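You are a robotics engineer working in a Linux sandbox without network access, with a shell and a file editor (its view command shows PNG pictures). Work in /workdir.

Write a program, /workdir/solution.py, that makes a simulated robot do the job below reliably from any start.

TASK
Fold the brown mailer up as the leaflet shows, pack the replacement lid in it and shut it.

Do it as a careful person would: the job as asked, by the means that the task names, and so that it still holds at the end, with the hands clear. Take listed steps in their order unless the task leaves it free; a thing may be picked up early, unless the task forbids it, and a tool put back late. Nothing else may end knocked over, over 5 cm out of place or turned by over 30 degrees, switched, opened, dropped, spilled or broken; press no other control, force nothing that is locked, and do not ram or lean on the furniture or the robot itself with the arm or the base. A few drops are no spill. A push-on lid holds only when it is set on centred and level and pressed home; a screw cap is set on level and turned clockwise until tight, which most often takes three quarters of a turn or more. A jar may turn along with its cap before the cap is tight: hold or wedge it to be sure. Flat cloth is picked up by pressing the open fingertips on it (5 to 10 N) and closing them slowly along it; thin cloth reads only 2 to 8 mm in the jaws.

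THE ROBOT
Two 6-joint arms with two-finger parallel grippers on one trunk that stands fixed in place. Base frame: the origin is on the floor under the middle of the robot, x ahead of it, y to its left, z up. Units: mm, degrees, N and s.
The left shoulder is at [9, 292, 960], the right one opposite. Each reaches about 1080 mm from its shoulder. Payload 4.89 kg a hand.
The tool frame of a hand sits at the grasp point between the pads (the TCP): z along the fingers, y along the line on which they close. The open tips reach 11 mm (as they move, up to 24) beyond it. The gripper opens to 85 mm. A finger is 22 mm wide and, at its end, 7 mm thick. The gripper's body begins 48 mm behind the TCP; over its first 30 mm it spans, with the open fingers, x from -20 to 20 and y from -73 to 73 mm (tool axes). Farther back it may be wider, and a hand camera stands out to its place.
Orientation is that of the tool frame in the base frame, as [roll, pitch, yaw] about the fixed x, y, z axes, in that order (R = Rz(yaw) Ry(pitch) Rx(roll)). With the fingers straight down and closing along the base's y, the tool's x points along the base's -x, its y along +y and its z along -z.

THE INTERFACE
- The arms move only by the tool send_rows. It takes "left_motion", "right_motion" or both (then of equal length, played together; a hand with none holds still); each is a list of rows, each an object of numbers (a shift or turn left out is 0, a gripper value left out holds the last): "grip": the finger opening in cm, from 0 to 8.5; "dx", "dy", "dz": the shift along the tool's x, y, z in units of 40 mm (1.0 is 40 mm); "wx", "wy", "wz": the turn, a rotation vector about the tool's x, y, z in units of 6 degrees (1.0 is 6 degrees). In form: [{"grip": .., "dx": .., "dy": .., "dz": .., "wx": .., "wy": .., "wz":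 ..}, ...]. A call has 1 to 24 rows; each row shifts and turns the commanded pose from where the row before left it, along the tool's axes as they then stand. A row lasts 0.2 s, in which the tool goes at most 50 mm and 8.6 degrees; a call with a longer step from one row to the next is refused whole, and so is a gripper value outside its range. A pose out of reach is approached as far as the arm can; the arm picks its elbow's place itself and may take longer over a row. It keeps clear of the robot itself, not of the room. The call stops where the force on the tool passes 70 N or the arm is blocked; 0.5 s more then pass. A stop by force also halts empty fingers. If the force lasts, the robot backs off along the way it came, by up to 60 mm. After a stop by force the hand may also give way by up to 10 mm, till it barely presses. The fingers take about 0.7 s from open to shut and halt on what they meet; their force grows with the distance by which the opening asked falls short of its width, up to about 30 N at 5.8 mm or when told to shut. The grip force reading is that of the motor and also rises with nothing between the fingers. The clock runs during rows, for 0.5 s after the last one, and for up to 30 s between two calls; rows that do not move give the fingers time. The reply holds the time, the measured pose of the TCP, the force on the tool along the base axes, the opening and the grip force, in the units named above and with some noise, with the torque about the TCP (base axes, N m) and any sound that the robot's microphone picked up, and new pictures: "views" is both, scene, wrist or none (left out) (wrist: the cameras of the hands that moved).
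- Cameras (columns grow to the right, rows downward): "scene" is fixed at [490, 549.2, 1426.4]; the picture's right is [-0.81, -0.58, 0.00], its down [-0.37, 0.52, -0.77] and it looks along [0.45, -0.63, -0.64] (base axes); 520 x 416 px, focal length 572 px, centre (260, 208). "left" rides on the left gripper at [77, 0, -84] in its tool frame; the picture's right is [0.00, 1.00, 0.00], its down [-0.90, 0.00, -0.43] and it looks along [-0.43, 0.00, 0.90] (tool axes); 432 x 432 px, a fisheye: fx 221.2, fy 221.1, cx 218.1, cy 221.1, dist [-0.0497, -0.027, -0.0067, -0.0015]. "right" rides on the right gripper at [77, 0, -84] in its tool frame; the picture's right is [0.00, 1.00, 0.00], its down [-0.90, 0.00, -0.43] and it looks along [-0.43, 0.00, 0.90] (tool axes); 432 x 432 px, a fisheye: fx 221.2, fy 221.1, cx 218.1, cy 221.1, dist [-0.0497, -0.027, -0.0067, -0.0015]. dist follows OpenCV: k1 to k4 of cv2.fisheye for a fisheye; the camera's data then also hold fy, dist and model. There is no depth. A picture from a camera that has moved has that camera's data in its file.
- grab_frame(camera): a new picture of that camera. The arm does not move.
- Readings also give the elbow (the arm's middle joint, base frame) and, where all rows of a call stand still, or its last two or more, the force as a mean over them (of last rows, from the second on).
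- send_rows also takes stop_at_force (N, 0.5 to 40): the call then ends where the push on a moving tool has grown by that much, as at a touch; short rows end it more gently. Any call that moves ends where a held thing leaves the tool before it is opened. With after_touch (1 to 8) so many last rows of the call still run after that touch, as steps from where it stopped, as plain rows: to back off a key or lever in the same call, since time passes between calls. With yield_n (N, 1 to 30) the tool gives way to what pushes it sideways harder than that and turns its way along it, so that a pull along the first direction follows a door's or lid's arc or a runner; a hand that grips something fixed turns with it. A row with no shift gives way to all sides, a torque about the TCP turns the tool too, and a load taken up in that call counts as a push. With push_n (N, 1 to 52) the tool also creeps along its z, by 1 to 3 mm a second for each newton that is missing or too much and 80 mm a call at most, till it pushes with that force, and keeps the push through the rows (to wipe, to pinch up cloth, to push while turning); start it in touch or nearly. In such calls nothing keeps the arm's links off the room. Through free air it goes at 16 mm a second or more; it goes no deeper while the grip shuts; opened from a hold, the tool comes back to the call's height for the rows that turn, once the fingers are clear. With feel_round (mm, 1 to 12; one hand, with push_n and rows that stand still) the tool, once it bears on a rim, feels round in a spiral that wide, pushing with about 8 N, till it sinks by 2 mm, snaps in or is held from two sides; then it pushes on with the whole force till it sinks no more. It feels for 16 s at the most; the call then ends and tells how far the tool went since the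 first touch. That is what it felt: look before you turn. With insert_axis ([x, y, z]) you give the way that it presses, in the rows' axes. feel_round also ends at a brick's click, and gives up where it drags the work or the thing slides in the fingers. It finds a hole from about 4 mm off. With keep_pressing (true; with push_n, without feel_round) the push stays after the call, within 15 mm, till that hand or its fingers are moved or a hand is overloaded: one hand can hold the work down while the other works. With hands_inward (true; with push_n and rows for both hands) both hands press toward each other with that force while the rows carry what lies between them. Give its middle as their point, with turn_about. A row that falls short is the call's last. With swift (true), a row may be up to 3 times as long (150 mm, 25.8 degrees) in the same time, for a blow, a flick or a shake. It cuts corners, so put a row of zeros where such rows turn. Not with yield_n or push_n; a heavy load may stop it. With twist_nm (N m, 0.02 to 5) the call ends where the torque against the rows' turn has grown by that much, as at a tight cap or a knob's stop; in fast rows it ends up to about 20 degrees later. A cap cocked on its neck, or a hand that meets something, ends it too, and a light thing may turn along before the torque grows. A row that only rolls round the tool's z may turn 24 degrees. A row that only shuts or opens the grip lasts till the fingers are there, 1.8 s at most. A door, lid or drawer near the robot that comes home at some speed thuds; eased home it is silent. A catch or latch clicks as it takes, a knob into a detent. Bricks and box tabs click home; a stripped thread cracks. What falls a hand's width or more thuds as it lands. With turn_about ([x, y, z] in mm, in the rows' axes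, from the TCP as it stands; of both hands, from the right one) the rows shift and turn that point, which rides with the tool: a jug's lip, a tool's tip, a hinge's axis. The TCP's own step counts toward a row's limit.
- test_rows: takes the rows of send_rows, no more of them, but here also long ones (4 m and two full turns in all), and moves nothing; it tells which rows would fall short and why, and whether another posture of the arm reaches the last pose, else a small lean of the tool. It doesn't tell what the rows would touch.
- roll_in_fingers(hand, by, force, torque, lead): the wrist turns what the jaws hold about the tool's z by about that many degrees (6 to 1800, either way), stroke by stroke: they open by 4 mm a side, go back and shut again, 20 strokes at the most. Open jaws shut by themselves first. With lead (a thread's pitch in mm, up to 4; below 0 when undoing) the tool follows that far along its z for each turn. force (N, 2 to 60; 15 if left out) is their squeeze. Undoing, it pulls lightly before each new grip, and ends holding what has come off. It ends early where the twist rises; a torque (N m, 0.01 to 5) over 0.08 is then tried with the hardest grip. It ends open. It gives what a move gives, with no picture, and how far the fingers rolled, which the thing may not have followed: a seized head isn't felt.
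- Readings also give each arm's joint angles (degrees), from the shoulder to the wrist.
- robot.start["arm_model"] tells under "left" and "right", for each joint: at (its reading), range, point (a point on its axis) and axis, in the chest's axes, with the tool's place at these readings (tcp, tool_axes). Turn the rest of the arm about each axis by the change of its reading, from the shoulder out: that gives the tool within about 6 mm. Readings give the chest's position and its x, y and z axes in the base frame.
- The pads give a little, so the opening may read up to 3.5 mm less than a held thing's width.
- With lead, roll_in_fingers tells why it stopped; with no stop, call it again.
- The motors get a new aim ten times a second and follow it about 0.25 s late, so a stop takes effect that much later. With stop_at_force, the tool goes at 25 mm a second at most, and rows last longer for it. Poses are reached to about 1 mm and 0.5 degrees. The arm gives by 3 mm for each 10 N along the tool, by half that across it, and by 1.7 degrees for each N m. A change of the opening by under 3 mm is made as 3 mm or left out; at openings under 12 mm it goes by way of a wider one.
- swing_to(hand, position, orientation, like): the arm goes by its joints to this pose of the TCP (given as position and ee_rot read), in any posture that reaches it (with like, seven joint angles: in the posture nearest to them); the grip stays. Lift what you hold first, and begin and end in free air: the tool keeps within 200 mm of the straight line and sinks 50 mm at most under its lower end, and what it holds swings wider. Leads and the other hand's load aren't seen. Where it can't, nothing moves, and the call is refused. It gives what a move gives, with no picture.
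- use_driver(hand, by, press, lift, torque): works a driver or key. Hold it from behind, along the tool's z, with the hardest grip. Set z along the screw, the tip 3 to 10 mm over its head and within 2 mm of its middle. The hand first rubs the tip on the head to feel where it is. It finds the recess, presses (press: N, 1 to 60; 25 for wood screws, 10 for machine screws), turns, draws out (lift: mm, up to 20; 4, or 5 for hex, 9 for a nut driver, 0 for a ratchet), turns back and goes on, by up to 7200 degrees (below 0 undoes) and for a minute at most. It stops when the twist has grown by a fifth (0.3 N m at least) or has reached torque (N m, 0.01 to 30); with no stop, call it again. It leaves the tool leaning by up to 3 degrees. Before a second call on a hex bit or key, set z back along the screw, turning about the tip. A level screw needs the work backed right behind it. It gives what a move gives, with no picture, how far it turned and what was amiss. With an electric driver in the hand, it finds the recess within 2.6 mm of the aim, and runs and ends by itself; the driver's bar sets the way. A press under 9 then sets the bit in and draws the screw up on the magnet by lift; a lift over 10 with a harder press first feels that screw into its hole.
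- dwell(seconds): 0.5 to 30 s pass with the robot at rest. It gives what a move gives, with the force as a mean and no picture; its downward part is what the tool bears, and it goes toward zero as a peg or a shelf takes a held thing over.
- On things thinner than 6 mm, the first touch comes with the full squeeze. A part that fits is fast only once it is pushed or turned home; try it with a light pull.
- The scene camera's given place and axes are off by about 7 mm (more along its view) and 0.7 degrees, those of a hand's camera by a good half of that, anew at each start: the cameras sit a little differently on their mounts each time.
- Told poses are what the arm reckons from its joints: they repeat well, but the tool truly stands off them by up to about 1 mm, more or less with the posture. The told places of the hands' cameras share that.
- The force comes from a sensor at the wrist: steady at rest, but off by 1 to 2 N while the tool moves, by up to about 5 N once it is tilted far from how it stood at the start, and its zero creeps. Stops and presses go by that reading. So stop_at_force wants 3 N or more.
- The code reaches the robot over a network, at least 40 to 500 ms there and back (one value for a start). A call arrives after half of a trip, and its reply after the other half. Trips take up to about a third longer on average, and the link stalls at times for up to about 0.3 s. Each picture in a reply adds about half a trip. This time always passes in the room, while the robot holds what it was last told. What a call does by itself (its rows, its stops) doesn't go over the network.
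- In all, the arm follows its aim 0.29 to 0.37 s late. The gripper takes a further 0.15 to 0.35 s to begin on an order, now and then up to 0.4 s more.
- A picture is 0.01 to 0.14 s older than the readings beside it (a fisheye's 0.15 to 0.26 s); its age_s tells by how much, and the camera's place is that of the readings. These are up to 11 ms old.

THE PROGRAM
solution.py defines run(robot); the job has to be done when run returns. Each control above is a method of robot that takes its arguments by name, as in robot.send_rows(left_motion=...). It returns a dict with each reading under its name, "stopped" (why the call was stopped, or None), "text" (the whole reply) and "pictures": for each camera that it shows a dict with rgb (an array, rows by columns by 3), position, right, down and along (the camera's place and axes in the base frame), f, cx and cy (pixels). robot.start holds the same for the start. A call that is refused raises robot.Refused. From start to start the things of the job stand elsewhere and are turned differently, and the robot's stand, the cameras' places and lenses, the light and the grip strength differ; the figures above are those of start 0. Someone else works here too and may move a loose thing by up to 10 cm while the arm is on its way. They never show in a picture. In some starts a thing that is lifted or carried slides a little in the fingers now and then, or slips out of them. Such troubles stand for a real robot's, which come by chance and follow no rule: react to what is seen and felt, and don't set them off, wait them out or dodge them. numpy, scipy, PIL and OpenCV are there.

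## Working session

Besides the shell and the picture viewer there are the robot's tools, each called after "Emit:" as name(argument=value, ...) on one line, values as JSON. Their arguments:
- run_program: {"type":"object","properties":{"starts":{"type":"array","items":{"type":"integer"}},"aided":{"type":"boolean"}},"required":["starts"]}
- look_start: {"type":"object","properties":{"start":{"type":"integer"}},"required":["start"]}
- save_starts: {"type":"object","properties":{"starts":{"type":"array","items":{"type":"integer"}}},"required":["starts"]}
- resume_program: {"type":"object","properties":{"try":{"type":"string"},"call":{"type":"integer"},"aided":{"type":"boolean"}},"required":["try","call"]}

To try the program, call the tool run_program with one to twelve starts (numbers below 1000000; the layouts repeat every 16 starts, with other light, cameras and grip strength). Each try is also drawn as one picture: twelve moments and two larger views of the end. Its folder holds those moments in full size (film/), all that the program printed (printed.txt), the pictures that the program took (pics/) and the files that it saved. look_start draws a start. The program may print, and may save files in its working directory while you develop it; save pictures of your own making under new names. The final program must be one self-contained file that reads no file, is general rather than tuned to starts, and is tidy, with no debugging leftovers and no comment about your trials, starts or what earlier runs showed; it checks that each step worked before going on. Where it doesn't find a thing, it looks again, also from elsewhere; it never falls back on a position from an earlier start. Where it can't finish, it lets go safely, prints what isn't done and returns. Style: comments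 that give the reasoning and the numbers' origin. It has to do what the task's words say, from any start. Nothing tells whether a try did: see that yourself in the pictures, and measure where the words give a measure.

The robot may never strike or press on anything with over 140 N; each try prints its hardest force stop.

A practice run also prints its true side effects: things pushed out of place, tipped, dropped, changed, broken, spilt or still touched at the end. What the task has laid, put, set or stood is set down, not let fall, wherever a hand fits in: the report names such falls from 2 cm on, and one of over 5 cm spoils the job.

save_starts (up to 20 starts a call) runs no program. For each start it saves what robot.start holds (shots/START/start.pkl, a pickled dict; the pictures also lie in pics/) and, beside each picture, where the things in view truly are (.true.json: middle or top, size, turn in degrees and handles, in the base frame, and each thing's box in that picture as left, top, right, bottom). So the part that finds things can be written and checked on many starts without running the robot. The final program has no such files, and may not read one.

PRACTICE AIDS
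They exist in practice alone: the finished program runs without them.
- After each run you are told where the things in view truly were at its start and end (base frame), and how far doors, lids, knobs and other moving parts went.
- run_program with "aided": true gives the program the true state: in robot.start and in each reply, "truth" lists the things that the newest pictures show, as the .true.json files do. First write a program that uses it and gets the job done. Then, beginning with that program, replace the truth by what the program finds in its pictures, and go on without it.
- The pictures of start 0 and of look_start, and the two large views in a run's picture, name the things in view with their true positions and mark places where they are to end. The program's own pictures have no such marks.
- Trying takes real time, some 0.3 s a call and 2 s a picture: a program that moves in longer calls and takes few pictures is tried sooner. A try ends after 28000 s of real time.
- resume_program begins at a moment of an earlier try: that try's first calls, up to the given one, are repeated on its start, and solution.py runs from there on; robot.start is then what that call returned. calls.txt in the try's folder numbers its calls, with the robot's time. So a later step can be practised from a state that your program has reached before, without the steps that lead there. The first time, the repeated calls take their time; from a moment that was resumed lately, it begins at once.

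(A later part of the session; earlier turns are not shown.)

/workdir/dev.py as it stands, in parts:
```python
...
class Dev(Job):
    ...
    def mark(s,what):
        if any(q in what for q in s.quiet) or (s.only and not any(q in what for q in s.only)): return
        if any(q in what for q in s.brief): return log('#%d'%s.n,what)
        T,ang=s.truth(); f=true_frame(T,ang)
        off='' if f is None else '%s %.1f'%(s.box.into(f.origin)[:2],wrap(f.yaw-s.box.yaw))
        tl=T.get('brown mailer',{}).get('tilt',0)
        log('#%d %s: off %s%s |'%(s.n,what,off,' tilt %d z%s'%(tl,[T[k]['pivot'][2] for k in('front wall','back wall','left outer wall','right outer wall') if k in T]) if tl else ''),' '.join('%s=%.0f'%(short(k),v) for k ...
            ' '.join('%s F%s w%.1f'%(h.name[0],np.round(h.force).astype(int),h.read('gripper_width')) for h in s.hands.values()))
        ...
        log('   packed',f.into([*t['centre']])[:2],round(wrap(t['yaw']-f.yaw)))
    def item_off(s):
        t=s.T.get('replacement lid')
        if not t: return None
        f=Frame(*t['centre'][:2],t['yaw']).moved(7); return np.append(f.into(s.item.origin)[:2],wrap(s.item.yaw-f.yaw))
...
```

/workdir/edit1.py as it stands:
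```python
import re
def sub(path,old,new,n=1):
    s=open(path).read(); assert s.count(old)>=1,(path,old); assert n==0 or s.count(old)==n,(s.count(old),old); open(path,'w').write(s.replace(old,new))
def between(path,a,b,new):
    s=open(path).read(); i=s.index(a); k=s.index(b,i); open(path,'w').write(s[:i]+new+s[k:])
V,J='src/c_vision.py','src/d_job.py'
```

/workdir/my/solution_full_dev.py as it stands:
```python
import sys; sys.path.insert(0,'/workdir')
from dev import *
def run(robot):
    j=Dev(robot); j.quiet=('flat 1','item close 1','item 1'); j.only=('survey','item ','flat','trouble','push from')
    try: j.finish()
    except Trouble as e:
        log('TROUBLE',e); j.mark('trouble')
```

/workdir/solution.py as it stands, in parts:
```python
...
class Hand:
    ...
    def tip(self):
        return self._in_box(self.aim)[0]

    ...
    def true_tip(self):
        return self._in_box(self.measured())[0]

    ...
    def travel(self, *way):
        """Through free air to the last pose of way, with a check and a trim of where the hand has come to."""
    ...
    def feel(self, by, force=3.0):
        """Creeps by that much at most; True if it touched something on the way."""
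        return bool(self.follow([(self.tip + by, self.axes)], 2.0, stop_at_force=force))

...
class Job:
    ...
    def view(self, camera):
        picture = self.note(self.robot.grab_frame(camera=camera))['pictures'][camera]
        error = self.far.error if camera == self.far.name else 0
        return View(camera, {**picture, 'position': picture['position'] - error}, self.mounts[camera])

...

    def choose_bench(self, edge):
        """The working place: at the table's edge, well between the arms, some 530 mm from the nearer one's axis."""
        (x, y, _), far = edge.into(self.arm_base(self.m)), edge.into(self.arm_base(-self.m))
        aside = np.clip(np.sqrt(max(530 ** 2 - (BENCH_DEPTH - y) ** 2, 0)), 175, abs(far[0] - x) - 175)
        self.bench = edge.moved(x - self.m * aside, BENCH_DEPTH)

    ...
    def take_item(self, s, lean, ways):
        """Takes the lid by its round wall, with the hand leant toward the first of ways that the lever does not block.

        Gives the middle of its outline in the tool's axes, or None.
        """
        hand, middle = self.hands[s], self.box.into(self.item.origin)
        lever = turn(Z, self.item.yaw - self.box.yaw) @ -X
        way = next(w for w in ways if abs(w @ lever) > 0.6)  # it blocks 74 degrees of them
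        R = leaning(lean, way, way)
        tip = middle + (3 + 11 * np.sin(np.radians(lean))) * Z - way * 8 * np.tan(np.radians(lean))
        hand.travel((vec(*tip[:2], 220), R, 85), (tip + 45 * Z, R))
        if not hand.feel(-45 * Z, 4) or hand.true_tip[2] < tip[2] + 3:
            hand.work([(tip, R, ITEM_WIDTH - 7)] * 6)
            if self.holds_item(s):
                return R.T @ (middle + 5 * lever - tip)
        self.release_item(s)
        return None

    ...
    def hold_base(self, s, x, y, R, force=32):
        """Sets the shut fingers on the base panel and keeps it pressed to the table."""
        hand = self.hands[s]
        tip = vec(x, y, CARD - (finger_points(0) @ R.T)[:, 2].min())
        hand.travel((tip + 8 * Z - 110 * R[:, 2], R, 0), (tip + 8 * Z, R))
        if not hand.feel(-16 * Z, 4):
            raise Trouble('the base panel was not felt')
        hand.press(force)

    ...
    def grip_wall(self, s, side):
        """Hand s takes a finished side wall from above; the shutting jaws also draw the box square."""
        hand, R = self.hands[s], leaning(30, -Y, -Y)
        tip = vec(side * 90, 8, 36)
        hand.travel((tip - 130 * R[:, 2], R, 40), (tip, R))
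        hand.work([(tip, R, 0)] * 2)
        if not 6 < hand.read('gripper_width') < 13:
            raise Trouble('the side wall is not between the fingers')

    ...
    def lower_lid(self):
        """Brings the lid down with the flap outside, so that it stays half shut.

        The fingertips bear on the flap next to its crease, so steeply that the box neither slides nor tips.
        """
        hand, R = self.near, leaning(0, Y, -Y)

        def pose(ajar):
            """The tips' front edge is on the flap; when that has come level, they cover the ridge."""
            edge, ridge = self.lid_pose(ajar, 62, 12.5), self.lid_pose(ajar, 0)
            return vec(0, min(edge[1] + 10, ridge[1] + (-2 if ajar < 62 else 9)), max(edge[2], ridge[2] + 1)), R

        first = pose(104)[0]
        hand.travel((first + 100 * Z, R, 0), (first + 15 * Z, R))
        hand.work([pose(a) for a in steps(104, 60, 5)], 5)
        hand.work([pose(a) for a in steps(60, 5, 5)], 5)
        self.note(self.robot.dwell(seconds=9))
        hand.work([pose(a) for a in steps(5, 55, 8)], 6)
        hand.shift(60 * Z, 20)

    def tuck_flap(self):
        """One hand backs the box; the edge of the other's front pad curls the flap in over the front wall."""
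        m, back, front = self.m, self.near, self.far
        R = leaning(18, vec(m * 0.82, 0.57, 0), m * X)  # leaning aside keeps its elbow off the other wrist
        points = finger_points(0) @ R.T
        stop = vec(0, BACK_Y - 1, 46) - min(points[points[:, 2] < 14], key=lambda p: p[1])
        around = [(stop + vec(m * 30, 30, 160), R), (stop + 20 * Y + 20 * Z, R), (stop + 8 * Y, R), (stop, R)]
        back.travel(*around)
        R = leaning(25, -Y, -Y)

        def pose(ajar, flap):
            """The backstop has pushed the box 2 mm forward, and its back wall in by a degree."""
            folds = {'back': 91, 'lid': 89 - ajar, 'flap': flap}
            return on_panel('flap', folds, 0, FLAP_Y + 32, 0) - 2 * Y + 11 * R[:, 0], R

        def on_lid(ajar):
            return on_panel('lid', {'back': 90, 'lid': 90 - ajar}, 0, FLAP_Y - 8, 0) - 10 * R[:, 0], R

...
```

```bash
cd /workdir && cat > e.py <<'EOF'
from edit1 import *
sub(J,"""        hand.travel((tip + 8 * Z - 110 * R[:, 2], R, 0), (tip + 8 * Z, R))
""","""        hand.travel((tip + 8 * Z - 110 * R[:, 2], R, 0))
        self.confirm_box(s)
        hand.travel((tip + 8 * Z, R))
""")
sub(J,"""        hand.travel((tip - 130 * R[:, 2], R, 40), (tip, R))
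""","""        hand.travel((tip - 130 * R[:, 2], R, 40))
        self.confirm_box(s)
        hand.travel((tip, R))
""")
sub(J,"""        hand.travel((first + 100 * Z, R, 0), (first + 15 * Z, R))
""","""        hand.travel((first + 100 * Z, R, 0))
        self.confirm_box(self.m)
        hand.travel((first + 15 * Z, R))
""")
sub(J,"""        back.travel(*around)
        self.mark('backed')
""","""        back.travel(around[0])
        self.confirm_box(m)
        back.travel(*around[1:])
        self.mark('backed')
""")
sub(J,"""    def choose_bench(self, edge):""","""    def confirm_box(self, s):
        pass

    def confirm_item(self, s):
        pass

    def choose_bench(self, edge):""")
sub(J,"""        if not hand.feel(-45 * Z, 4) or hand.true_tip[2] < tip[2] + 3:
""","""        self.confirm_item(s)
        if not hand.feel(-45 * Z, 4) or hand.true_tip[2] < tip[2] + 3:
""")
sub('dev.py',"    def item_off(s):","""    def confirm_box(s,h): s.last_look('box',h)
    def confirm_item(s,h): s.last_look('item',h)
    def last_look(s,what,h):
        v=s.view(s.hands[h].name); s.looks=getattr(s,'looks',[])
        s.looks.append(dict(what=what,k=s.k,view=(v.name,v.picture,v.mount),box=(*s.box.origin[:2],s.box.yaw),folds=dict(s.folds),item=(*s.item.origin[:2],s.item.yaw)))
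        pickle.dump(s.looks,open('looks.pkl','wb'))
    def item_off(s):""")
EOF
python3 e.py; cp my/solution_full_dev.py solution.py
```

```text
(no output)
```

Emit:
run_program(starts=[248,249,250,251,252,253,254,255], aided=true)

```text
start 248: the program ran to its end; ended at 1827 s after 957 calls; force stops 0; side effects: none; picture: runs/094_start248/film.png
truly, at the start (base frame, mm): brown mailer middle [469.0, 646.0, 741.0], turned -37.0 degrees; replacement lid middle [594.0, 353.0, 756.0], turned 47.0 degrees; brown mailer inside top [471.0, 649.0, 743.0], turned -37.0 degrees; brown mailer left inner wall middle [320.0, 759.0, 741.0], turned to 0.0 degrees (shut 90.0, open 0.0); brown mailer left wall top middle [345.0, 739.0, 741.0], turned to 0.0 degrees (shut 90.0, open 0.0); brown mailer left outer wall middle [371.0, 720.0, 741.0], turned to -0.0 degrees (shut 90.0, open 0.0); brown mailer left front ear middle [326.0, 648.0, 741.0], turned to -0.0 degrees (shut 90.0, open 0.0); brown mailer left back ear middle [428.0, 782.0, 741.0], turned to 0.0 degrees (shut 90.0, open 0.0); brown mailer left lid wing middle [489.0, 844.0, 741.0], turned to 0.0 degrees (shut 90.0, open 0.0); brown mailer front wall middle [417.0, 578.0, 741.0], turned to 0.0 degrees (shut 90.0, open 0.0); brown mailer back wall middle [520.0, 714.0, 741.0], turned to -0.0 degrees (shut 90.0, open 0.0); brown mailer lid middle [571.0, 781.0, 741.0], turned to -0.0 degrees (shut 90.0, open 0.0); brown mailer tuck flap middle [619.0, 845.0, 741.0], turned to -0.0 degrees (shut 90.0, open 0.0); brown mailer right outer wall middle [567.0, 572.0, 741.0], turned to -0.0 degrees (shut 90.0, open 0.0); brown mailer right front ear middle [510.0, 510.0, 741.0],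 turned to -0.0 degrees (shut 90.0, open 0.0); brown mailer right back ear middle [611.0, 644.0, 741.0], turned to 0.0 degrees (shut 90.0, open 0.0)
truly, at the end (base frame, mm): brown mailer left wall top middle [523.0, 412.0, 799.0], turned to 92.3 degrees (shut 90.0, open 0.0); brown mailer left outer wall middle [521.0, 415.0, 771.0], turned to 89.5 degrees (shut 90.0, open 0.0); brown mailer left lid wing middle [531.0, 406.0, 776.0], turned to 94.5 degrees (shut 90.0, open 0.0); brown mailer left inner wall middle [526.0, 410.0, 771.0], turned to 87.0 degrees (shut 90.0, open 0.0); brown mailer back wall middle [627.0, 391.0, 771.0], turned to 90.9 degrees (shut 90.0, open 0.0); brown mailer lid middle [589.0, 351.0, 797.0], turned to 91.5 degrees (shut 90.0, open 0.0); leaflet middle [790.0, 833.0, 873.0], turned -63.0 degrees; brown mailer front wall middle [550.0, 309.0, 770.0], turned to 89.5 degrees (shut 90.0, open 0.0); brown mailer right wall top middle [654.0, 288.0, 800.0], turned to 90.4 degrees (shut 90.0, open 0.0)
truly, parts that move: brown mailer left inner wall turns from 90 (shut) to 0 (open) degrees: 0 at the start, 0 to 109.9 on the way, 87 at the end; brown mailer left wall top turns from 90 (shut) to 0 (open) degrees: 0 at the start, 0 to 99.3 on the way, 92.3 at the end; brown mailer left outer wall turns from 90 (shut) to 0 (open) degrees: -0 at the start, -0 to 90.4 on the way, 89.5 at the end; brown mailer left front ear turns from 90 (shut) to 0 (open) degrees: -0 at the start, -27.9 to 144.1 on the way, 89.5 at the end; brown mailer left back ear turns from 90 (shut) to 0 (open) degrees: 0 at the start, -48.6 to 146.8 on the way, 89.5 at the end; brown mailer left lid wing turns from 90 (shut) to 0 (open) degrees: 0 at the start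, 0 to 158.8 on the way, 94.5 at the end; brown mailer front wall turns from 90 (shut) to 0 (open) degrees: 0 at the start, -0.5 to 146.8 on the way, 89.5 at the end; brown mailer back wall turns from 90 (shut) to 0 (open) degrees: -0 at the start, -0 to 152 on the way, 90.9 at the end

start 249: the program ran to its end; ended at 1721 s after 932 calls; force stops 0; side effects: none; picture: runs/094_start249/film.png
truly, at the start (base frame, mm): brown mailer middle [456.0, 560.0, 741.0], turned -55.0 degrees; replacement lid middle [681.0, 388.0, 756.0], turned -156.0 degrees; brown mailer inside top [459.0, 562.0, 743.0], turned -55.0 degrees; brown mailer left inner wall middle [349.0, 713.0, 741.0], turned to 0.0 degrees (shut 90.0, open 0.0); brown mailer left wall top middle [367.0, 687.0, 741.0], turned to 0.0 degrees (shut 90.0, open 0.0); brown mailer left outer wall middle [386.0, 661.0, 741.0], turned to -0.0 degrees (shut 90.0, open 0.0); brown mailer left back ear middle [459.0, 702.0, 741.0], turned to 0.0 degrees (shut 90.0, open 0.0); brown mailer left front ear middle [321.0, 606.0, 741.0], turned to -0.0 degrees (shut 90.0, open 0.0); brown mailer left lid wing middle [537.0, 742.0, 741.0], turned to 0.0 degrees (shut 90.0, open 0.0); brown mailer back wall middle [526.0, 609.0, 741.0], turned to -0.0 degrees (shut 90.0, open 0.0); brown mailer front wall middle [386.0, 511.0, 741.0], turned to 0.0 degrees (shut 90.0, open 0.0); brown mailer lid middle [595.0, 657.0, 741.0], turned to -0.0 degrees (shut 90.0, open 0.0)
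truly, at the end (base frame, mm): brown mailer left wall top middle [537.0, 408.0, 799.0], turned to 93.5 degrees (shut 90.0, open 0.0); brown mailer left outer wall middle [535.0, 411.0, 771.0], turned to 89.5 degrees (shut 90.0, open 0.0); brown mailer left inner wall middle [540.0, 406.0, 771.0], turned to 85.7 degrees (shut 90.0, open 0.0); brown mailer lid middle [601.0, 344.0, 797.0], turned to 91.5 degrees (shut 90.0, open 0.0); brown mailer back wall middle [640.0, 383.0, 771.0], turned to 90.9 degrees (shut 90.0, open 0.0); brown mailer front wall middle [560.0, 304.0, 770.0], turned to 89.4 degrees (shut 90.0, open 0.0); brown mailer right wall top middle [664.0, 280.0, 799.0], turned to 91.2 degrees (shut 90.0, open 0.0)
truly, parts that move: brown mailer left inner wall turns from 90 (shut) to 0 (open) degrees: 0 at the start, 0 to 99.3 on the way, 85.7 at the end; brown mailer left wall top turns from 90 (shut) to 0 (open) degrees: 0 at the start, 0 to 99.6 on the way, 93.5 at the end; brown mailer left outer wall turns from 90 (shut) to 0 (open) degrees: -0 at the start, -0 to 90.4 on the way, 89.5 at the end; brown mailer left back ear turns from 90 (shut) to 0 (open) degrees: 0 at the start, -41.5 to 151.1 on the way, 89.5 at the end; brown mailer left front ear turns from 90 (shut) to 0 (open) degrees: -0 at the start, -27.9 to 143.5 on the way, 89.5 at the end; brown mailer left lid wing turns from 90 (shut) to 0 (open) degrees: 0 at the start, 0 to 161.1 on the way, 96 at the end; brown mailer back wall turns from 90 (shut) to 0 (open) degrees: -0 at the start, -0 to 150.2 on the way, 90.9 at the end; brown mailer front wall turns from 90 (shut) to 0 (open) degrees: 0 at the start, 0 to 147 on the way, 89.4 at the end

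start 250: the program ran to its end; ended at 1867 s after 927 calls; force stops 0; side effects: none; picture: runs/094_start250/film.png
truly, at the start (base frame, mm): brown mailer middle [732.0, -92.0, 741.0], turned -67.0 degrees; replacement lid middle [686.0, -339.0, 756.0], turned 31.0 degrees; brown mailer inside top [735.0, -91.0, 743.0], turned -67.0 degrees; brown mailer left inner wall middle [659.0, 80.0, 741.0], turned to 0.0 degrees (shut 90.0, open 0.0); brown mailer left wall top middle [672.0, 51.0, 741.0], turned to 0.0 degrees (shut 90.0, open 0.0); brown mailer right front ear middle [699.0, -231.0, 741.0], turned to -0.0 degrees (shut 90.0, open 0.0); brown mailer left front ear middle [610.0, -19.0, 741.0], turned to -0.0 degrees (shut 90.0, open 0.0); brown mailer left outer wall middle [684.0, 21.0, 741.0], turned to -0.0 degrees (shut 90.0, open 0.0); brown mailer right inner wall middle [804.0, -264.0, 741.0], turned to 0.0 degrees (shut 90.0, open 0.0); brown mailer right wall top middle [792.0, -235.0, 741.0], turned to 0.0 degrees (shut 90.0, open 0.0); brown mailer left back ear middle [765.0, 46.0, 741.0], turned to 0.0 degrees (shut 90.0, open 0.0); brown mailer right outer wall middle [779.0, -205.0, 741.0], turned to -0.0 degrees (shut 90.0, open 0.0); brown mailer front wall middle [653.0, -125.0, 741.0], turned to 0.0 degrees (shut 90.0, open 0.0); brown mailer left lid wing middle [849.0, 69.0, 741.0], turned to 0.0 degrees (shut 90.0, open 0.0); brown mailer right back ear middle [854.0, -165.0, 741.0], turned to 0.0 degrees (shut 90.0, open 0.0); brown mailer back wall middle [811.0, -59.0, 741.0], turned to -0.0 degrees (shut 90.0, open 0.0)
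truly, at the end (base frame, mm): brown mailer left wall top middle [662.0, 339.0, 799.0], turned to 93.1 degrees (shut 90.0, open 0.0); brown mailer left outer wall middle [662.0, 342.0, 771.0], turned to 89.5 degrees (shut 90.0, open 0.0); brown mailer left inner wall middle [662.0, 335.0, 771.0], turned to 86.1 degrees (shut 90.0, open 0.0); brown mailer lid middle [665.0, 248.0, 797.0], turned to 91.5 degrees (shut 90.0, open 0.0); brown mailer front wall middle [608.0, 247.0, 770.0], turned to 89.5 degrees (shut 90.0, open 0.0)
truly, parts that move: brown mailer left inner wall turns from 90 (shut) to 0 (open) degrees: 0 at the start, 0 to 110 on the way, 86.1 at the end; brown mailer left wall top turns from 90 (shut) to 0 (open) degrees: 0 at the start, -0.1 to 99 on the way, 93.1 at the end; brown mailer right front ear turns from 90 (shut) to 0 (open) degrees: -0 at the start, -27.9 to 151.7 on the way, 89.5 at the end; brown mailer left front ear turns from 90 (shut) to 0 (open) degrees: -0 at the start, -27.9 to 145.8 on the way, 89.5 at the end; brown mailer left outer wall turns from 90 (shut) to 0 (open) degrees: -0 at the start, -0 to 90.4 on the way, 89.5 at the end; brown mailer right inner wall turns from 90 (shut) to 0 (open) degrees: 0 at the start, 0 to 109.7 on the way, 89.3 at the end; brown mailer right wall top turns from 90 (shut) to 0 (open) degrees: 0 at the start, -0.1 to 98.9 on the way, 90 at the end; brown mailer left back ear turns from 90 (shut) to 0 (open) degrees: 0 at the start, -49.1 to 149.9 on the way, 89.5 at the end

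start 251: the program ran to its end; ended at 1755 s after 957 calls; force stops 0; side effects: none; picture: runs/094_start251/film.png
truly, at the start (base frame, mm): brown mailer middle [751.0, -46.0, 741.0], turned -63.0 degrees; replacement lid middle [854.0, -381.0, 756.0], turned 141.0 degrees; brown mailer inside top [754.0, -45.0, 743.0], turned -63.0 degrees; brown mailer left inner wall middle [666.0, 120.0, 741.0], turned to 0.0 degrees (shut 90.0, open 0.0); brown mailer left front ear middle [624.0, 18.0, 741.0], turned to -0.0 degrees (shut 90.0, open 0.0); brown mailer left wall top middle [681.0, 92.0, 741.0], turned to 0.0 degrees (shut 90.0, open 0.0); brown mailer left outer wall middle [695.0, 63.0, 741.0], turned to -0.0 degrees (shut 90.0, open 0.0); brown mailer right front ear middle [728.0, -187.0, 741.0], turned to -0.0 degrees (shut 90.0, open 0.0); brown mailer right inner wall middle [835.0, -213.0, 741.0], turned to 0.0 degrees (shut 90.0, open 0.0); brown mailer right wall top middle [821.0, -184.0, 741.0], turned to 0.0 degrees (shut 90.0, open 0.0); brown mailer left back ear middle [774.0, 94.0, 741.0], turned to 0.0 degrees (shut 90.0, open 0.0); brown mailer right outer wall middle [806.0, -156.0, 741.0], turned to -0.0 degrees (shut 90.0, open 0.0); brown mailer front wall middle [675.0, -85.0, 741.0], turned to 0.0 degrees (shut 90.0, open 0.0)
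truly, at the end (base frame, mm): brown mailer left wall top middle [662.0, 342.0, 799.0], turned to 90.8 degrees (shut 90.0, open 0.0); brown mailer left outer wall middle [662.0, 346.0, 771.0], turned to 89.5 degrees (shut 90.0, open 0.0); brown mailer left inner wall middle [662.0, 339.0, 771.0], turned to 88.5 degrees (shut 90.0, open 0.0); brown mailer lid middle [665.0, 252.0, 797.0], turned to 91.5 degrees (shut 90.0, open 0.0); brown mailer front wall middle [608.0, 250.0, 770.0], turned to 89.5 degrees (shut 90.0, open 0.0)
truly, parts that move: brown mailer left inner wall turns from 90 (shut) to 0 (open) degrees: 0 at the start, 0 to 109.8 on the way, 88.5 at the end; brown mailer left front ear turns from 90 (shut) to 0 (open) degrees: -0 at the start, -27.5 to 146.4 on the way, 89.5 at the end; brown mailer left wall top turns from 90 (shut) to 0 (open) degrees: 0 at the start, 0 to 99 on the way, 90.8 at the end; brown mailer left outer wall turns from 90 (shut) to 0 (open) degrees: -0 at the start, -0 to 90.4 on the way, 89.5 at the end; brown mailer right front ear turns from 90 (shut) to 0 (open) degrees: -0 at the start, -27.5 to 150.9 on the way, 89.5 at the end; brown mailer right inner wall turns from 90 (shut) to 0 (open) degrees: 0 at the start, 0 to 109.2 on the way, 91.7 at the end; brown mailer right wall top turns from 90 (shut) to 0 (open) degrees: 0 at the start, -0.1 to 92 on the way, 87.6 at the end; brown mailer left back ear turns from 90 (shut) to 0 (open) degrees: 0 at the start, -48.7 to 150.4 on the way, 89.5 at the end

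start 252: the program ran to its end; ended at 1661 s after 893 calls; force stops 0; side effects: none; picture: runs/094_start252/film.png
truly, at the start (base frame, mm): brown mailer middle [721.0, 31.0, 741.0], turned -110.0 degrees; replacement lid middle [779.0, -241.0, 756.0], turned 162.0 degrees; brown mailer inside top [725.0, 30.0, 743.0], turned -110.0 degrees; brown mailer right inner wall middle [657.0, -144.0, 741.0], turned to 0.0 degrees (shut 90.0, open 0.0); brown mailer right wall top middle [668.0, -114.0, 741.0], turned to 0.0 degrees (shut 90.0, open 0.0); brown mailer right back ear middle [761.0, -105.0, 741.0], turned to 0.0 degrees (shut 90.0, open 0.0); brown mailer left front ear middle [681.0, 168.0, 741.0], turned to -0.0 degrees (shut 90.0, open 0.0); brown mailer right outer wall middle [679.0, -84.0, 741.0], turned to -0.0 degrees (shut 90.0, open 0.0); brown mailer right lid wing middle [846.0, -124.0, 741.0], turned to 0.0 degrees (shut 90.0, open 0.0); brown mailer left inner wall middle [785.0, 207.0, 741.0], turned to 0.0 degrees (shut 90.0, open 0.0); brown mailer left wall top middle [774.0, 177.0, 741.0], turned to 0.0 degrees (shut 90.0, open 0.0); brown mailer right front ear middle [603.0, -48.0, 741.0], turned to -0.0 degrees (shut 90.0, open 0.0); brown mailer left outer wall middle [763.0, 146.0, 741.0], turned to -0.0 degrees (shut 90.0, open 0.0); brown mailer front wall middle [641.0, 60.0, 741.0], turned to 0.0 degrees (shut 90.0, open 0.0); brown mailer back wall middle [801.0, 2.0, 741.0], turned to -0.0 degrees (shut 90.0, open 0.0); brown mailer lid middle [880.0, -26.0, 741.0], turned to -0.0 degrees (shut 90.0, open 0.0)
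truly, at the end (base frame, mm): brown mailer left wall top middle [663.0, 344.0, 799.0], turned to 93.3 degrees (shut 90.0, open 0.0); brown mailer left outer wall middle [663.0, 348.0, 771.0], turned to 89.5 degrees (shut 90.0, open 0.0); brown mailer left inner wall middle [663.0, 341.0, 771.0], turned to 86.0 degrees (shut 90.0, open 0.0); brown mailer lid middle [664.0, 254.0, 797.0], turned to 91.5 degrees (shut 90.0, open 0.0); brown mailer front wall middle [606.0, 254.0, 770.0], turned to 89.5 degrees (shut 90.0, open 0.0)
truly, parts that move: brown mailer right inner wall turns from 90 (shut) to 0 (open) degrees: 0 at the start, 0 to 109.2 on the way, 88.8 at the end; brown mailer right wall top turns from 90 (shut) to 0 (open) degrees: 0 at the start, 0 to 99.4 on the way, 90.5 at the end; brown mailer right back ear turns from 90 (shut) to 0 (open) degrees: 0 at the start, -49.1 to 154 on the way, 89.5 at the end; brown mailer left front ear turns from 90 (shut) to 0 (open) degrees: -0 at the start, -45.4 to 151.8 on the way, 89.5 at the end; brown mailer right outer wall turns from 90 (shut) to 0 (open) degrees: -0 at the start, -0 to 90.4 on the way, 89.5 at the end; brown mailer right lid wing turns from 90 (shut) to 0 (open) degrees: 0 at the start, 0 to 160.8 on the way, 91.9 at the end; brown mailer left inner wall turns from 90 (shut) to 0 (open) degrees: 0 at the start, 0 to 109.3 on the way, 86 at the end; brown mailer left wall top turns from 90 (shut) to 0 (open) degrees: 0 at the start, -0.1 to 99.5 on the way, 93.3 at the end

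start 253: the program ran to its end; ended at 1793 s after 928 calls; force stops 0; side effects: none; picture: runs/094_start253/film.png
truly, at the start (base frame, mm): brown mailer middle [536.0, 573.0, 741.0], turned -68.0 degrees; replacement lid middle [761.0, 360.0, 756.0], turned -129.0 degrees; brown mailer inside top [540.0, 574.0, 743.0], turned -68.0 degrees; brown mailer left front ear middle [415.0, 647.0, 741.0], turned to -0.0 degrees (shut 90.0, open 0.0); brown mailer left outer wall middle [490.0, 686.0, 741.0], turned to -0.0 degrees (shut 90.0, open 0.0); brown mailer front wall middle [457.0, 541.0, 741.0], turned to 0.0 degrees (shut 90.0, open 0.0); brown mailer left wall top middle [478.0, 716.0, 741.0], turned to 0.0 degrees (shut 90.0, open 0.0); brown mailer left inner wall middle [466.0, 746.0, 741.0], turned to 0.0 degrees (shut 90.0, open 0.0); brown mailer left back ear middle [571.0, 711.0, 741.0], turned to 0.0 degrees (shut 90.0, open 0.0); brown mailer back wall middle [616.0, 605.0, 741.0], turned to -0.0 degrees (shut 90.0, open 0.0); brown mailer right front ear middle [501.0, 435.0, 741.0], turned to -0.0 degrees (shut 90.0, open 0.0); brown mailer right outer wall middle [582.0, 459.0, 741.0], turned to -0.0 degrees (shut 90.0, open 0.0); brown mailer left lid wing middle [656.0, 732.0, 741.0], turned to 0.0 degrees (shut 90.0, open 0.0); brown mailer right wall top middle [594.0, 429.0, 741.0], turned to 0.0 degrees (shut 90.0, open 0.0); brown mailer right back ear middle [657.0, 498.0, 741.0], turned to 0.0 degrees (shut 90.0, open 0.0); brown mailer lid middle [693.0, 636.0, 741.0], turned to -0.0 degrees (shut 90.0, open 0.0)
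truly, at the end (base frame, mm): brown mailer left wall top middle [518.0, 409.0, 799.0], turned to 92.5 degrees (shut 90.0, open 0.0); brown mailer left outer wall middle [516.0, 412.0, 771.0], turned to 89.5 degrees (shut 90.0, open 0.0); brown mailer left inner wall middle [521.0, 407.0, 771.0], turned to 86.8 degrees (shut 90.0, open 0.0); brown mailer back wall middle [622.0, 389.0, 771.0], turned to 90.9 degrees (shut 90.0, open 0.0); brown mailer lid middle [585.0, 348.0, 797.0], turned to 91.5 degrees (shut 90.0, open 0.0); brown mailer front wall middle [546.0, 306.0, 770.0], turned to 89.5 degrees (shut 90.0, open 0.0); brown mailer right wall top middle [650.0, 287.0, 800.0], turned to 86.8 degrees (shut 90.0, open 0.0)
truly, parts that move: brown mailer left front ear turns from 90 (shut) to 0 (open) degrees: -0 at the start, -27.9 to 148.7 on the way, 89.5 at the end; brown mailer left outer wall turns from 90 (shut) to 0 (open) degrees: -0 at the start, -0 to 90.4 on the way, 89.5 at the end; brown mailer front wall turns from 90 (shut) to 0 (open) degrees: 0 at the start, 0 to 146.9 on the way, 89.5 at the end; brown mailer left wall top turns from 90 (shut) to 0 (open) degrees: 0 at the start, -0.1 to 99.2 on the way, 92.5 at the end; brown mailer left inner wall turns from 90 (shut) to 0 (open) degrees: 0 at the start, 0 to 101.9 on the way, 86.8 at the end; brown mailer left back ear turns from 90 (shut) to 0 (open) degrees: 0 at the start, -50.8 to 147.8 on the way, 89.5 at the end; brown mailer back wall turns from 90 (shut) to 0 (open) degrees: -0 at the start, -0 to 152.6 on the way, 90.9 at the end; brown mailer right front ear turns from 90 (shut) to 0 (open) degrees: -0 at the start, -27.9 to 152.2 on the way, 89.5 at the end

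start 254: the program ran to its end; ended at 1724 s after 900 calls; force stops 0; side effects: none; picture: runs/094_start254/film.png
truly, at the start (base frame, mm): brown mailer middle [506.0, 572.0, 741.0], turned -87.0 degrees; replacement lid middle [593.0, 388.0, 756.0], turned -73.0 degrees; brown mailer inside top [510.0, 572.0, 743.0], turned -87.0 degrees; brown mailer front wall middle [421.0, 567.0, 741.0], turned to 0.0 degrees (shut 90.0, open 0.0); brown mailer back wall middle [592.0, 577.0, 741.0], turned to -0.0 degrees (shut 90.0, open 0.0); brown mailer left outer wall middle [499.0, 694.0, 741.0], turned to -0.0 degrees (shut 90.0, open 0.0); brown mailer left front ear middle [416.0, 682.0, 741.0], turned to -0.0 degrees (shut 90.0, open 0.0); brown mailer left back ear middle [584.0, 691.0, 741.0], turned to 0.0 degrees (shut 90.0, open 0.0); brown mailer right outer wall middle [513.0, 450.0, 741.0], turned to -0.0 degrees (shut 90.0, open 0.0); brown mailer left wall top middle [498.0, 727.0, 741.0], turned to 0.0 degrees (shut 90.0, open 0.0); brown mailer right front ear middle [428.0, 453.0, 741.0], turned to -0.0 degrees (shut 90.0, open 0.0); brown mailer right back ear middle [596.0, 462.0, 741.0], turned to 0.0 degrees (shut 90.0, open 0.0); brown mailer right wall top middle [515.0, 417.0, 741.0], turned to 0.0 degrees (shut 90.0, open 0.0); brown mailer left inner wall middle [496.0, 758.0, 741.0], turned to 0.0 degrees (shut 90.0, open 0.0); brown mailer lid middle [675.0, 581.0, 741.0], turned to -0.0 degrees (shut 90.0, open 0.0); brown mailer left lid wing middle [671.0, 684.0, 741.0], turned to 0.0 degrees (shut 90.0, open 0.0)
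truly, at the end (base frame, mm): brown mailer left wall top middle [526.0, 413.0, 799.0], turned to 93.2 degrees (shut 90.0, open 0.0); brown mailer left outer wall middle [523.0, 416.0, 771.0], turned to 89.5 degrees (shut 90.0, open 0.0); brown mailer left inner wall middle [528.0, 411.0, 771.0], turned to 86.0 degrees (shut 90.0, open 0.0); brown mailer back wall middle [629.0, 390.0, 771.0], turned to 90.9 degrees (shut 90.0, open 0.0); brown mailer lid middle [590.0, 350.0, 797.0], turned to 91.5 degrees (shut 90.0, open 0.0); brown mailer front wall middle [550.0, 310.0, 770.0], turned to 89.5 degrees (shut 90.0, open 0.0); brown mailer right wall top middle [654.0, 286.0, 800.0], turned to 85.6 degrees (shut 90.0, open 0.0)
truly, parts that move: brown mailer front wall turns from 90 (shut) to 0 (open) degrees: 0 at the start, 0 to 147.5 on the way, 89.5 at the end; brown mailer back wall turns from 90 (shut) to 0 (open) degrees: -0 at the start, -0 to 151.3 on the way, 90.9 at the end; brown mailer left outer wall turns from 90 (shut) to 0 (open) degrees: -0 at the start, -0 to 90.4 on the way, 89.5 at the end; brown mailer left front ear turns from 90 (shut) to 0 (open) degrees: -0 at the start, -30.2 to 143.8 on the way, 89.5 at the end; brown mailer left back ear turns from 90 (shut) to 0 (open) degrees: 0 at the start, -46.1 to 150.9 on the way, 89.5 at the end; brown mailer right outer wall turns from 90 (shut) to 0 (open) degrees: -0 at the start, -0 to 90.4 on the way, 89.5 at the end; brown mailer left wall top turns from 90 (shut) to 0 (open) degrees: 0 at the start, 0 to 99.6 on the way, 93.2 at the end; brown mailer right front ear turns from 90 (shut) to 0 (open) degrees: -0 at the start, -30.2 to 150.3 on the way, 89.5 at the end

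start 255: the program ran to its end; ended at 1759 s after 910 calls; force stops 0; side effects: none; picture: runs/094_start255/film.png
truly, at the start (base frame, mm): brown mailer middle [756.0, -9.0, 741.0], turned -133.0 degrees; replacement lid middle [749.0, -206.0, 756.0], turned 152.0 degrees; brown mailer inside top [759.0, -12.0, 743.0], turned -133.0 degrees; brown mailer right inner wall middle [629.0, -146.0, 741.0], turned to 0.0 degrees (shut 90.0, open 0.0); brown mailer right back ear middle [740.0, -151.0, 741.0], turned to 0.0 degrees (shut 90.0, open 0.0); brown mailer right wall top middle [651.0, -123.0, 741.0], turned to 0.0 degrees (shut 90.0, open 0.0); brown mailer right lid wing middle [811.0, -201.0, 741.0], turned to 0.0 degrees (shut 90.0, open 0.0); brown mailer left front ear middle [773.0, 132.0, 741.0], turned to -0.0 degrees (shut 90.0, open 0.0); brown mailer right outer wall middle [673.0, -99.0, 741.0], turned to -0.0 degrees (shut 90.0, open 0.0); brown mailer front wall middle [694.0, 49.0, 741.0], turned to 0.0 degrees (shut 90.0, open 0.0); brown mailer left wall top middle [861.0, 104.0, 741.0], turned to 0.0 degrees (shut 90.0, open 0.0); brown mailer left outer wall middle [839.0, 81.0, 741.0], turned to -0.0 degrees (shut 90.0, open 0.0); brown mailer left inner wall middle [883.0, 128.0, 741.0], turned to 0.0 degrees (shut 90.0, open 0.0); brown mailer right front ear middle [616.0, -36.0, 741.0], turned to -0.0 degrees (shut 90.0, open 0.0); brown mailer back wall middle [819.0, -68.0, 741.0], turned to -0.0 degrees (shut 90.0, open 0.0); brown mailer lid middle [880.0, -125.0, 741.0], turned to -0.0 degrees (shut 90.0, open 0.0)
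truly, at the end (base frame, mm): brown mailer left wall top middle [662.0, 343.0, 799.0], turned to 93.3 degrees (shut 90.0, open 0.0); brown mailer left outer wall middle [662.0, 346.0, 771.0], turned to 89.5 degrees (shut 90.0, open 0.0); brown mailer left inner wall middle [662.0, 339.0, 771.0], turned to 85.9 degrees (shut 90.0, open 0.0); brown mailer left lid wing middle [663.0, 332.0, 776.0], turned to 96.2 degrees (shut 90.0, open 0.0); brown mailer lid middle [665.0, 252.0, 797.0], turned to 91.5 degrees (shut 90.0, open 0.0); brown mailer front wall middle [607.0, 251.0, 770.0], turned to 89.5 degrees (shut 90.0, open 0.0); brown mailer tuck flap middle [610.0, 251.0, 769.0], turned to 88.0 degrees (shut 90.0, open 0.0)
truly, parts that move: brown mailer right inner wall turns from 90 (shut) to 0 (open) degrees: 0 at the start, 0 to 109.7 on the way, 89.4 at the end; brown mailer right back ear turns from 90 (shut) to 0 (open) degrees: 0 at the start, -46.8 to 154.4 on the way, 89.5 at the end; brown mailer right wall top turns from 90 (shut) to 0 (open) degrees: 0 at the start, 0 to 98.4 on the way, 89.9 at the end; brown mailer right lid wing turns from 90 (shut) to 0 (open) degrees: 0 at the start, 0 to 161.3 on the way, 95.3 at the end; brown mailer left front ear turns from 90 (shut) to 0 (open) degrees: -0 at the start, -48.6 to 151.4 on the way, 89.5 at the end; brown mailer right outer wall turns from 90 (shut) to 0 (open) degrees: -0 at the start, -0 to 90.4 on the way, 89.5 at the end; brown mailer front wall turns from 90 (shut) to 0 (open) degrees: 0 at the start, 0 to 151.9 on the way, 89.5 at the end; brown mailer left wall top turns from 90 (shut) to 0 (open) degrees: 0 at the start, 0 to 99.5 on the way, 93.3 at the end
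```

```bash
cd /workdir && cat > oddities <<'EOF'
#!/bin/bash
# oddities N: what was unusual in the last N runs, and their last step
for d in $(ls -d /workdir/runs/*/ | tail -${1:-1}); do echo "== $(basename $d) $(cat $d/printed.txt | head -3)"; grep -E 'FAILED|trouble|TROUBLE|MOVED|STOP|packed|DONE 13' $d/log.txt | cut -c1-200; done
EOF
chmod +x oddities; ./oddities 8
```

```text
== 094_start248 
   packed [-3.9 -7. ] 61
#957 DONE 13 tucking the fl | m 0.87 0.88 0.78 0.64 | err [-4.2 -0.8  0.1] | bench [ 0.5 37.6  1.6] | lid=89(92) flap=80(88)
== 094_start249 
   packed [0.8 0.4] -126
#932 DONE 13 tucking the fl | m 0.85 0.85 0.77 0.72 | err [-1.6  0.5 -0.4] | bench [ 8.4 41.1 -0.6] | lid=89(92) flap=86(88)
== 094_start250 
   packed [-0.1 -4.4] -150
#927 DONE 13 tucking the fl | m 0.83 0.76 0.76 0.70 | err [-2.3 -1.3  0.4] | bench [-4.5 38.1  1.8] | lid=89(92) flap=77(88)
== 094_start251 
   MOVED replacement lid [854.0, -381.0, 756.0] [908.0, -307.0, 756.0]
   packed [-3.  -0.7] -66
#957 DONE 13 tucking the fl | m 0.86 0.86 0.77 0.70 | err [-3.9 -0.7  0.4] | bench [-9.9 38.2  2.2] | lid=89(92) flap=83(88)
== 094_start252 
   packed [-2.3  2.5] -49
#893 DONE 13 tucking the fl | m 0.87 0.89 0.78 0.73 | err [ 1.9 -0.3  0.4] | bench [-6.7 36.5  0.3] | lid=89(92) flap=79(88)
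== 094_start253 
   MOVED replacement lid [912.0, 379.0, 756.0] [970.0, 339.0, 756.0]
   packed [-0.6 -1.8] -117
#928 DONE 13 tucking the fl | m 0.87 0.88 0.79 0.61 | err [-2.  -1.   0.1] | bench [ 5.7 33.7  2. ] | lid=89(92) flap=81(88)
== 094_start254 
   packed [-3.2  0.7] -60
#900 DONE 13 tucking the fl | m 0.85 0.85 0.78 0.68 | err [-1.6  0.8 -0.4] | bench [-3.6 37.3  0.3] | lid=89(92) flap=81(88)
== 094_start255 
   packed [-2.   0.2] -59
#910 DONE 13 tucking the fl | m 0.79 0.79 0.72 0.65 | err [1.  0.1 0.3] | bench [-5.9 37.9  1.6] | lid=89(92) flap=77(88)
```

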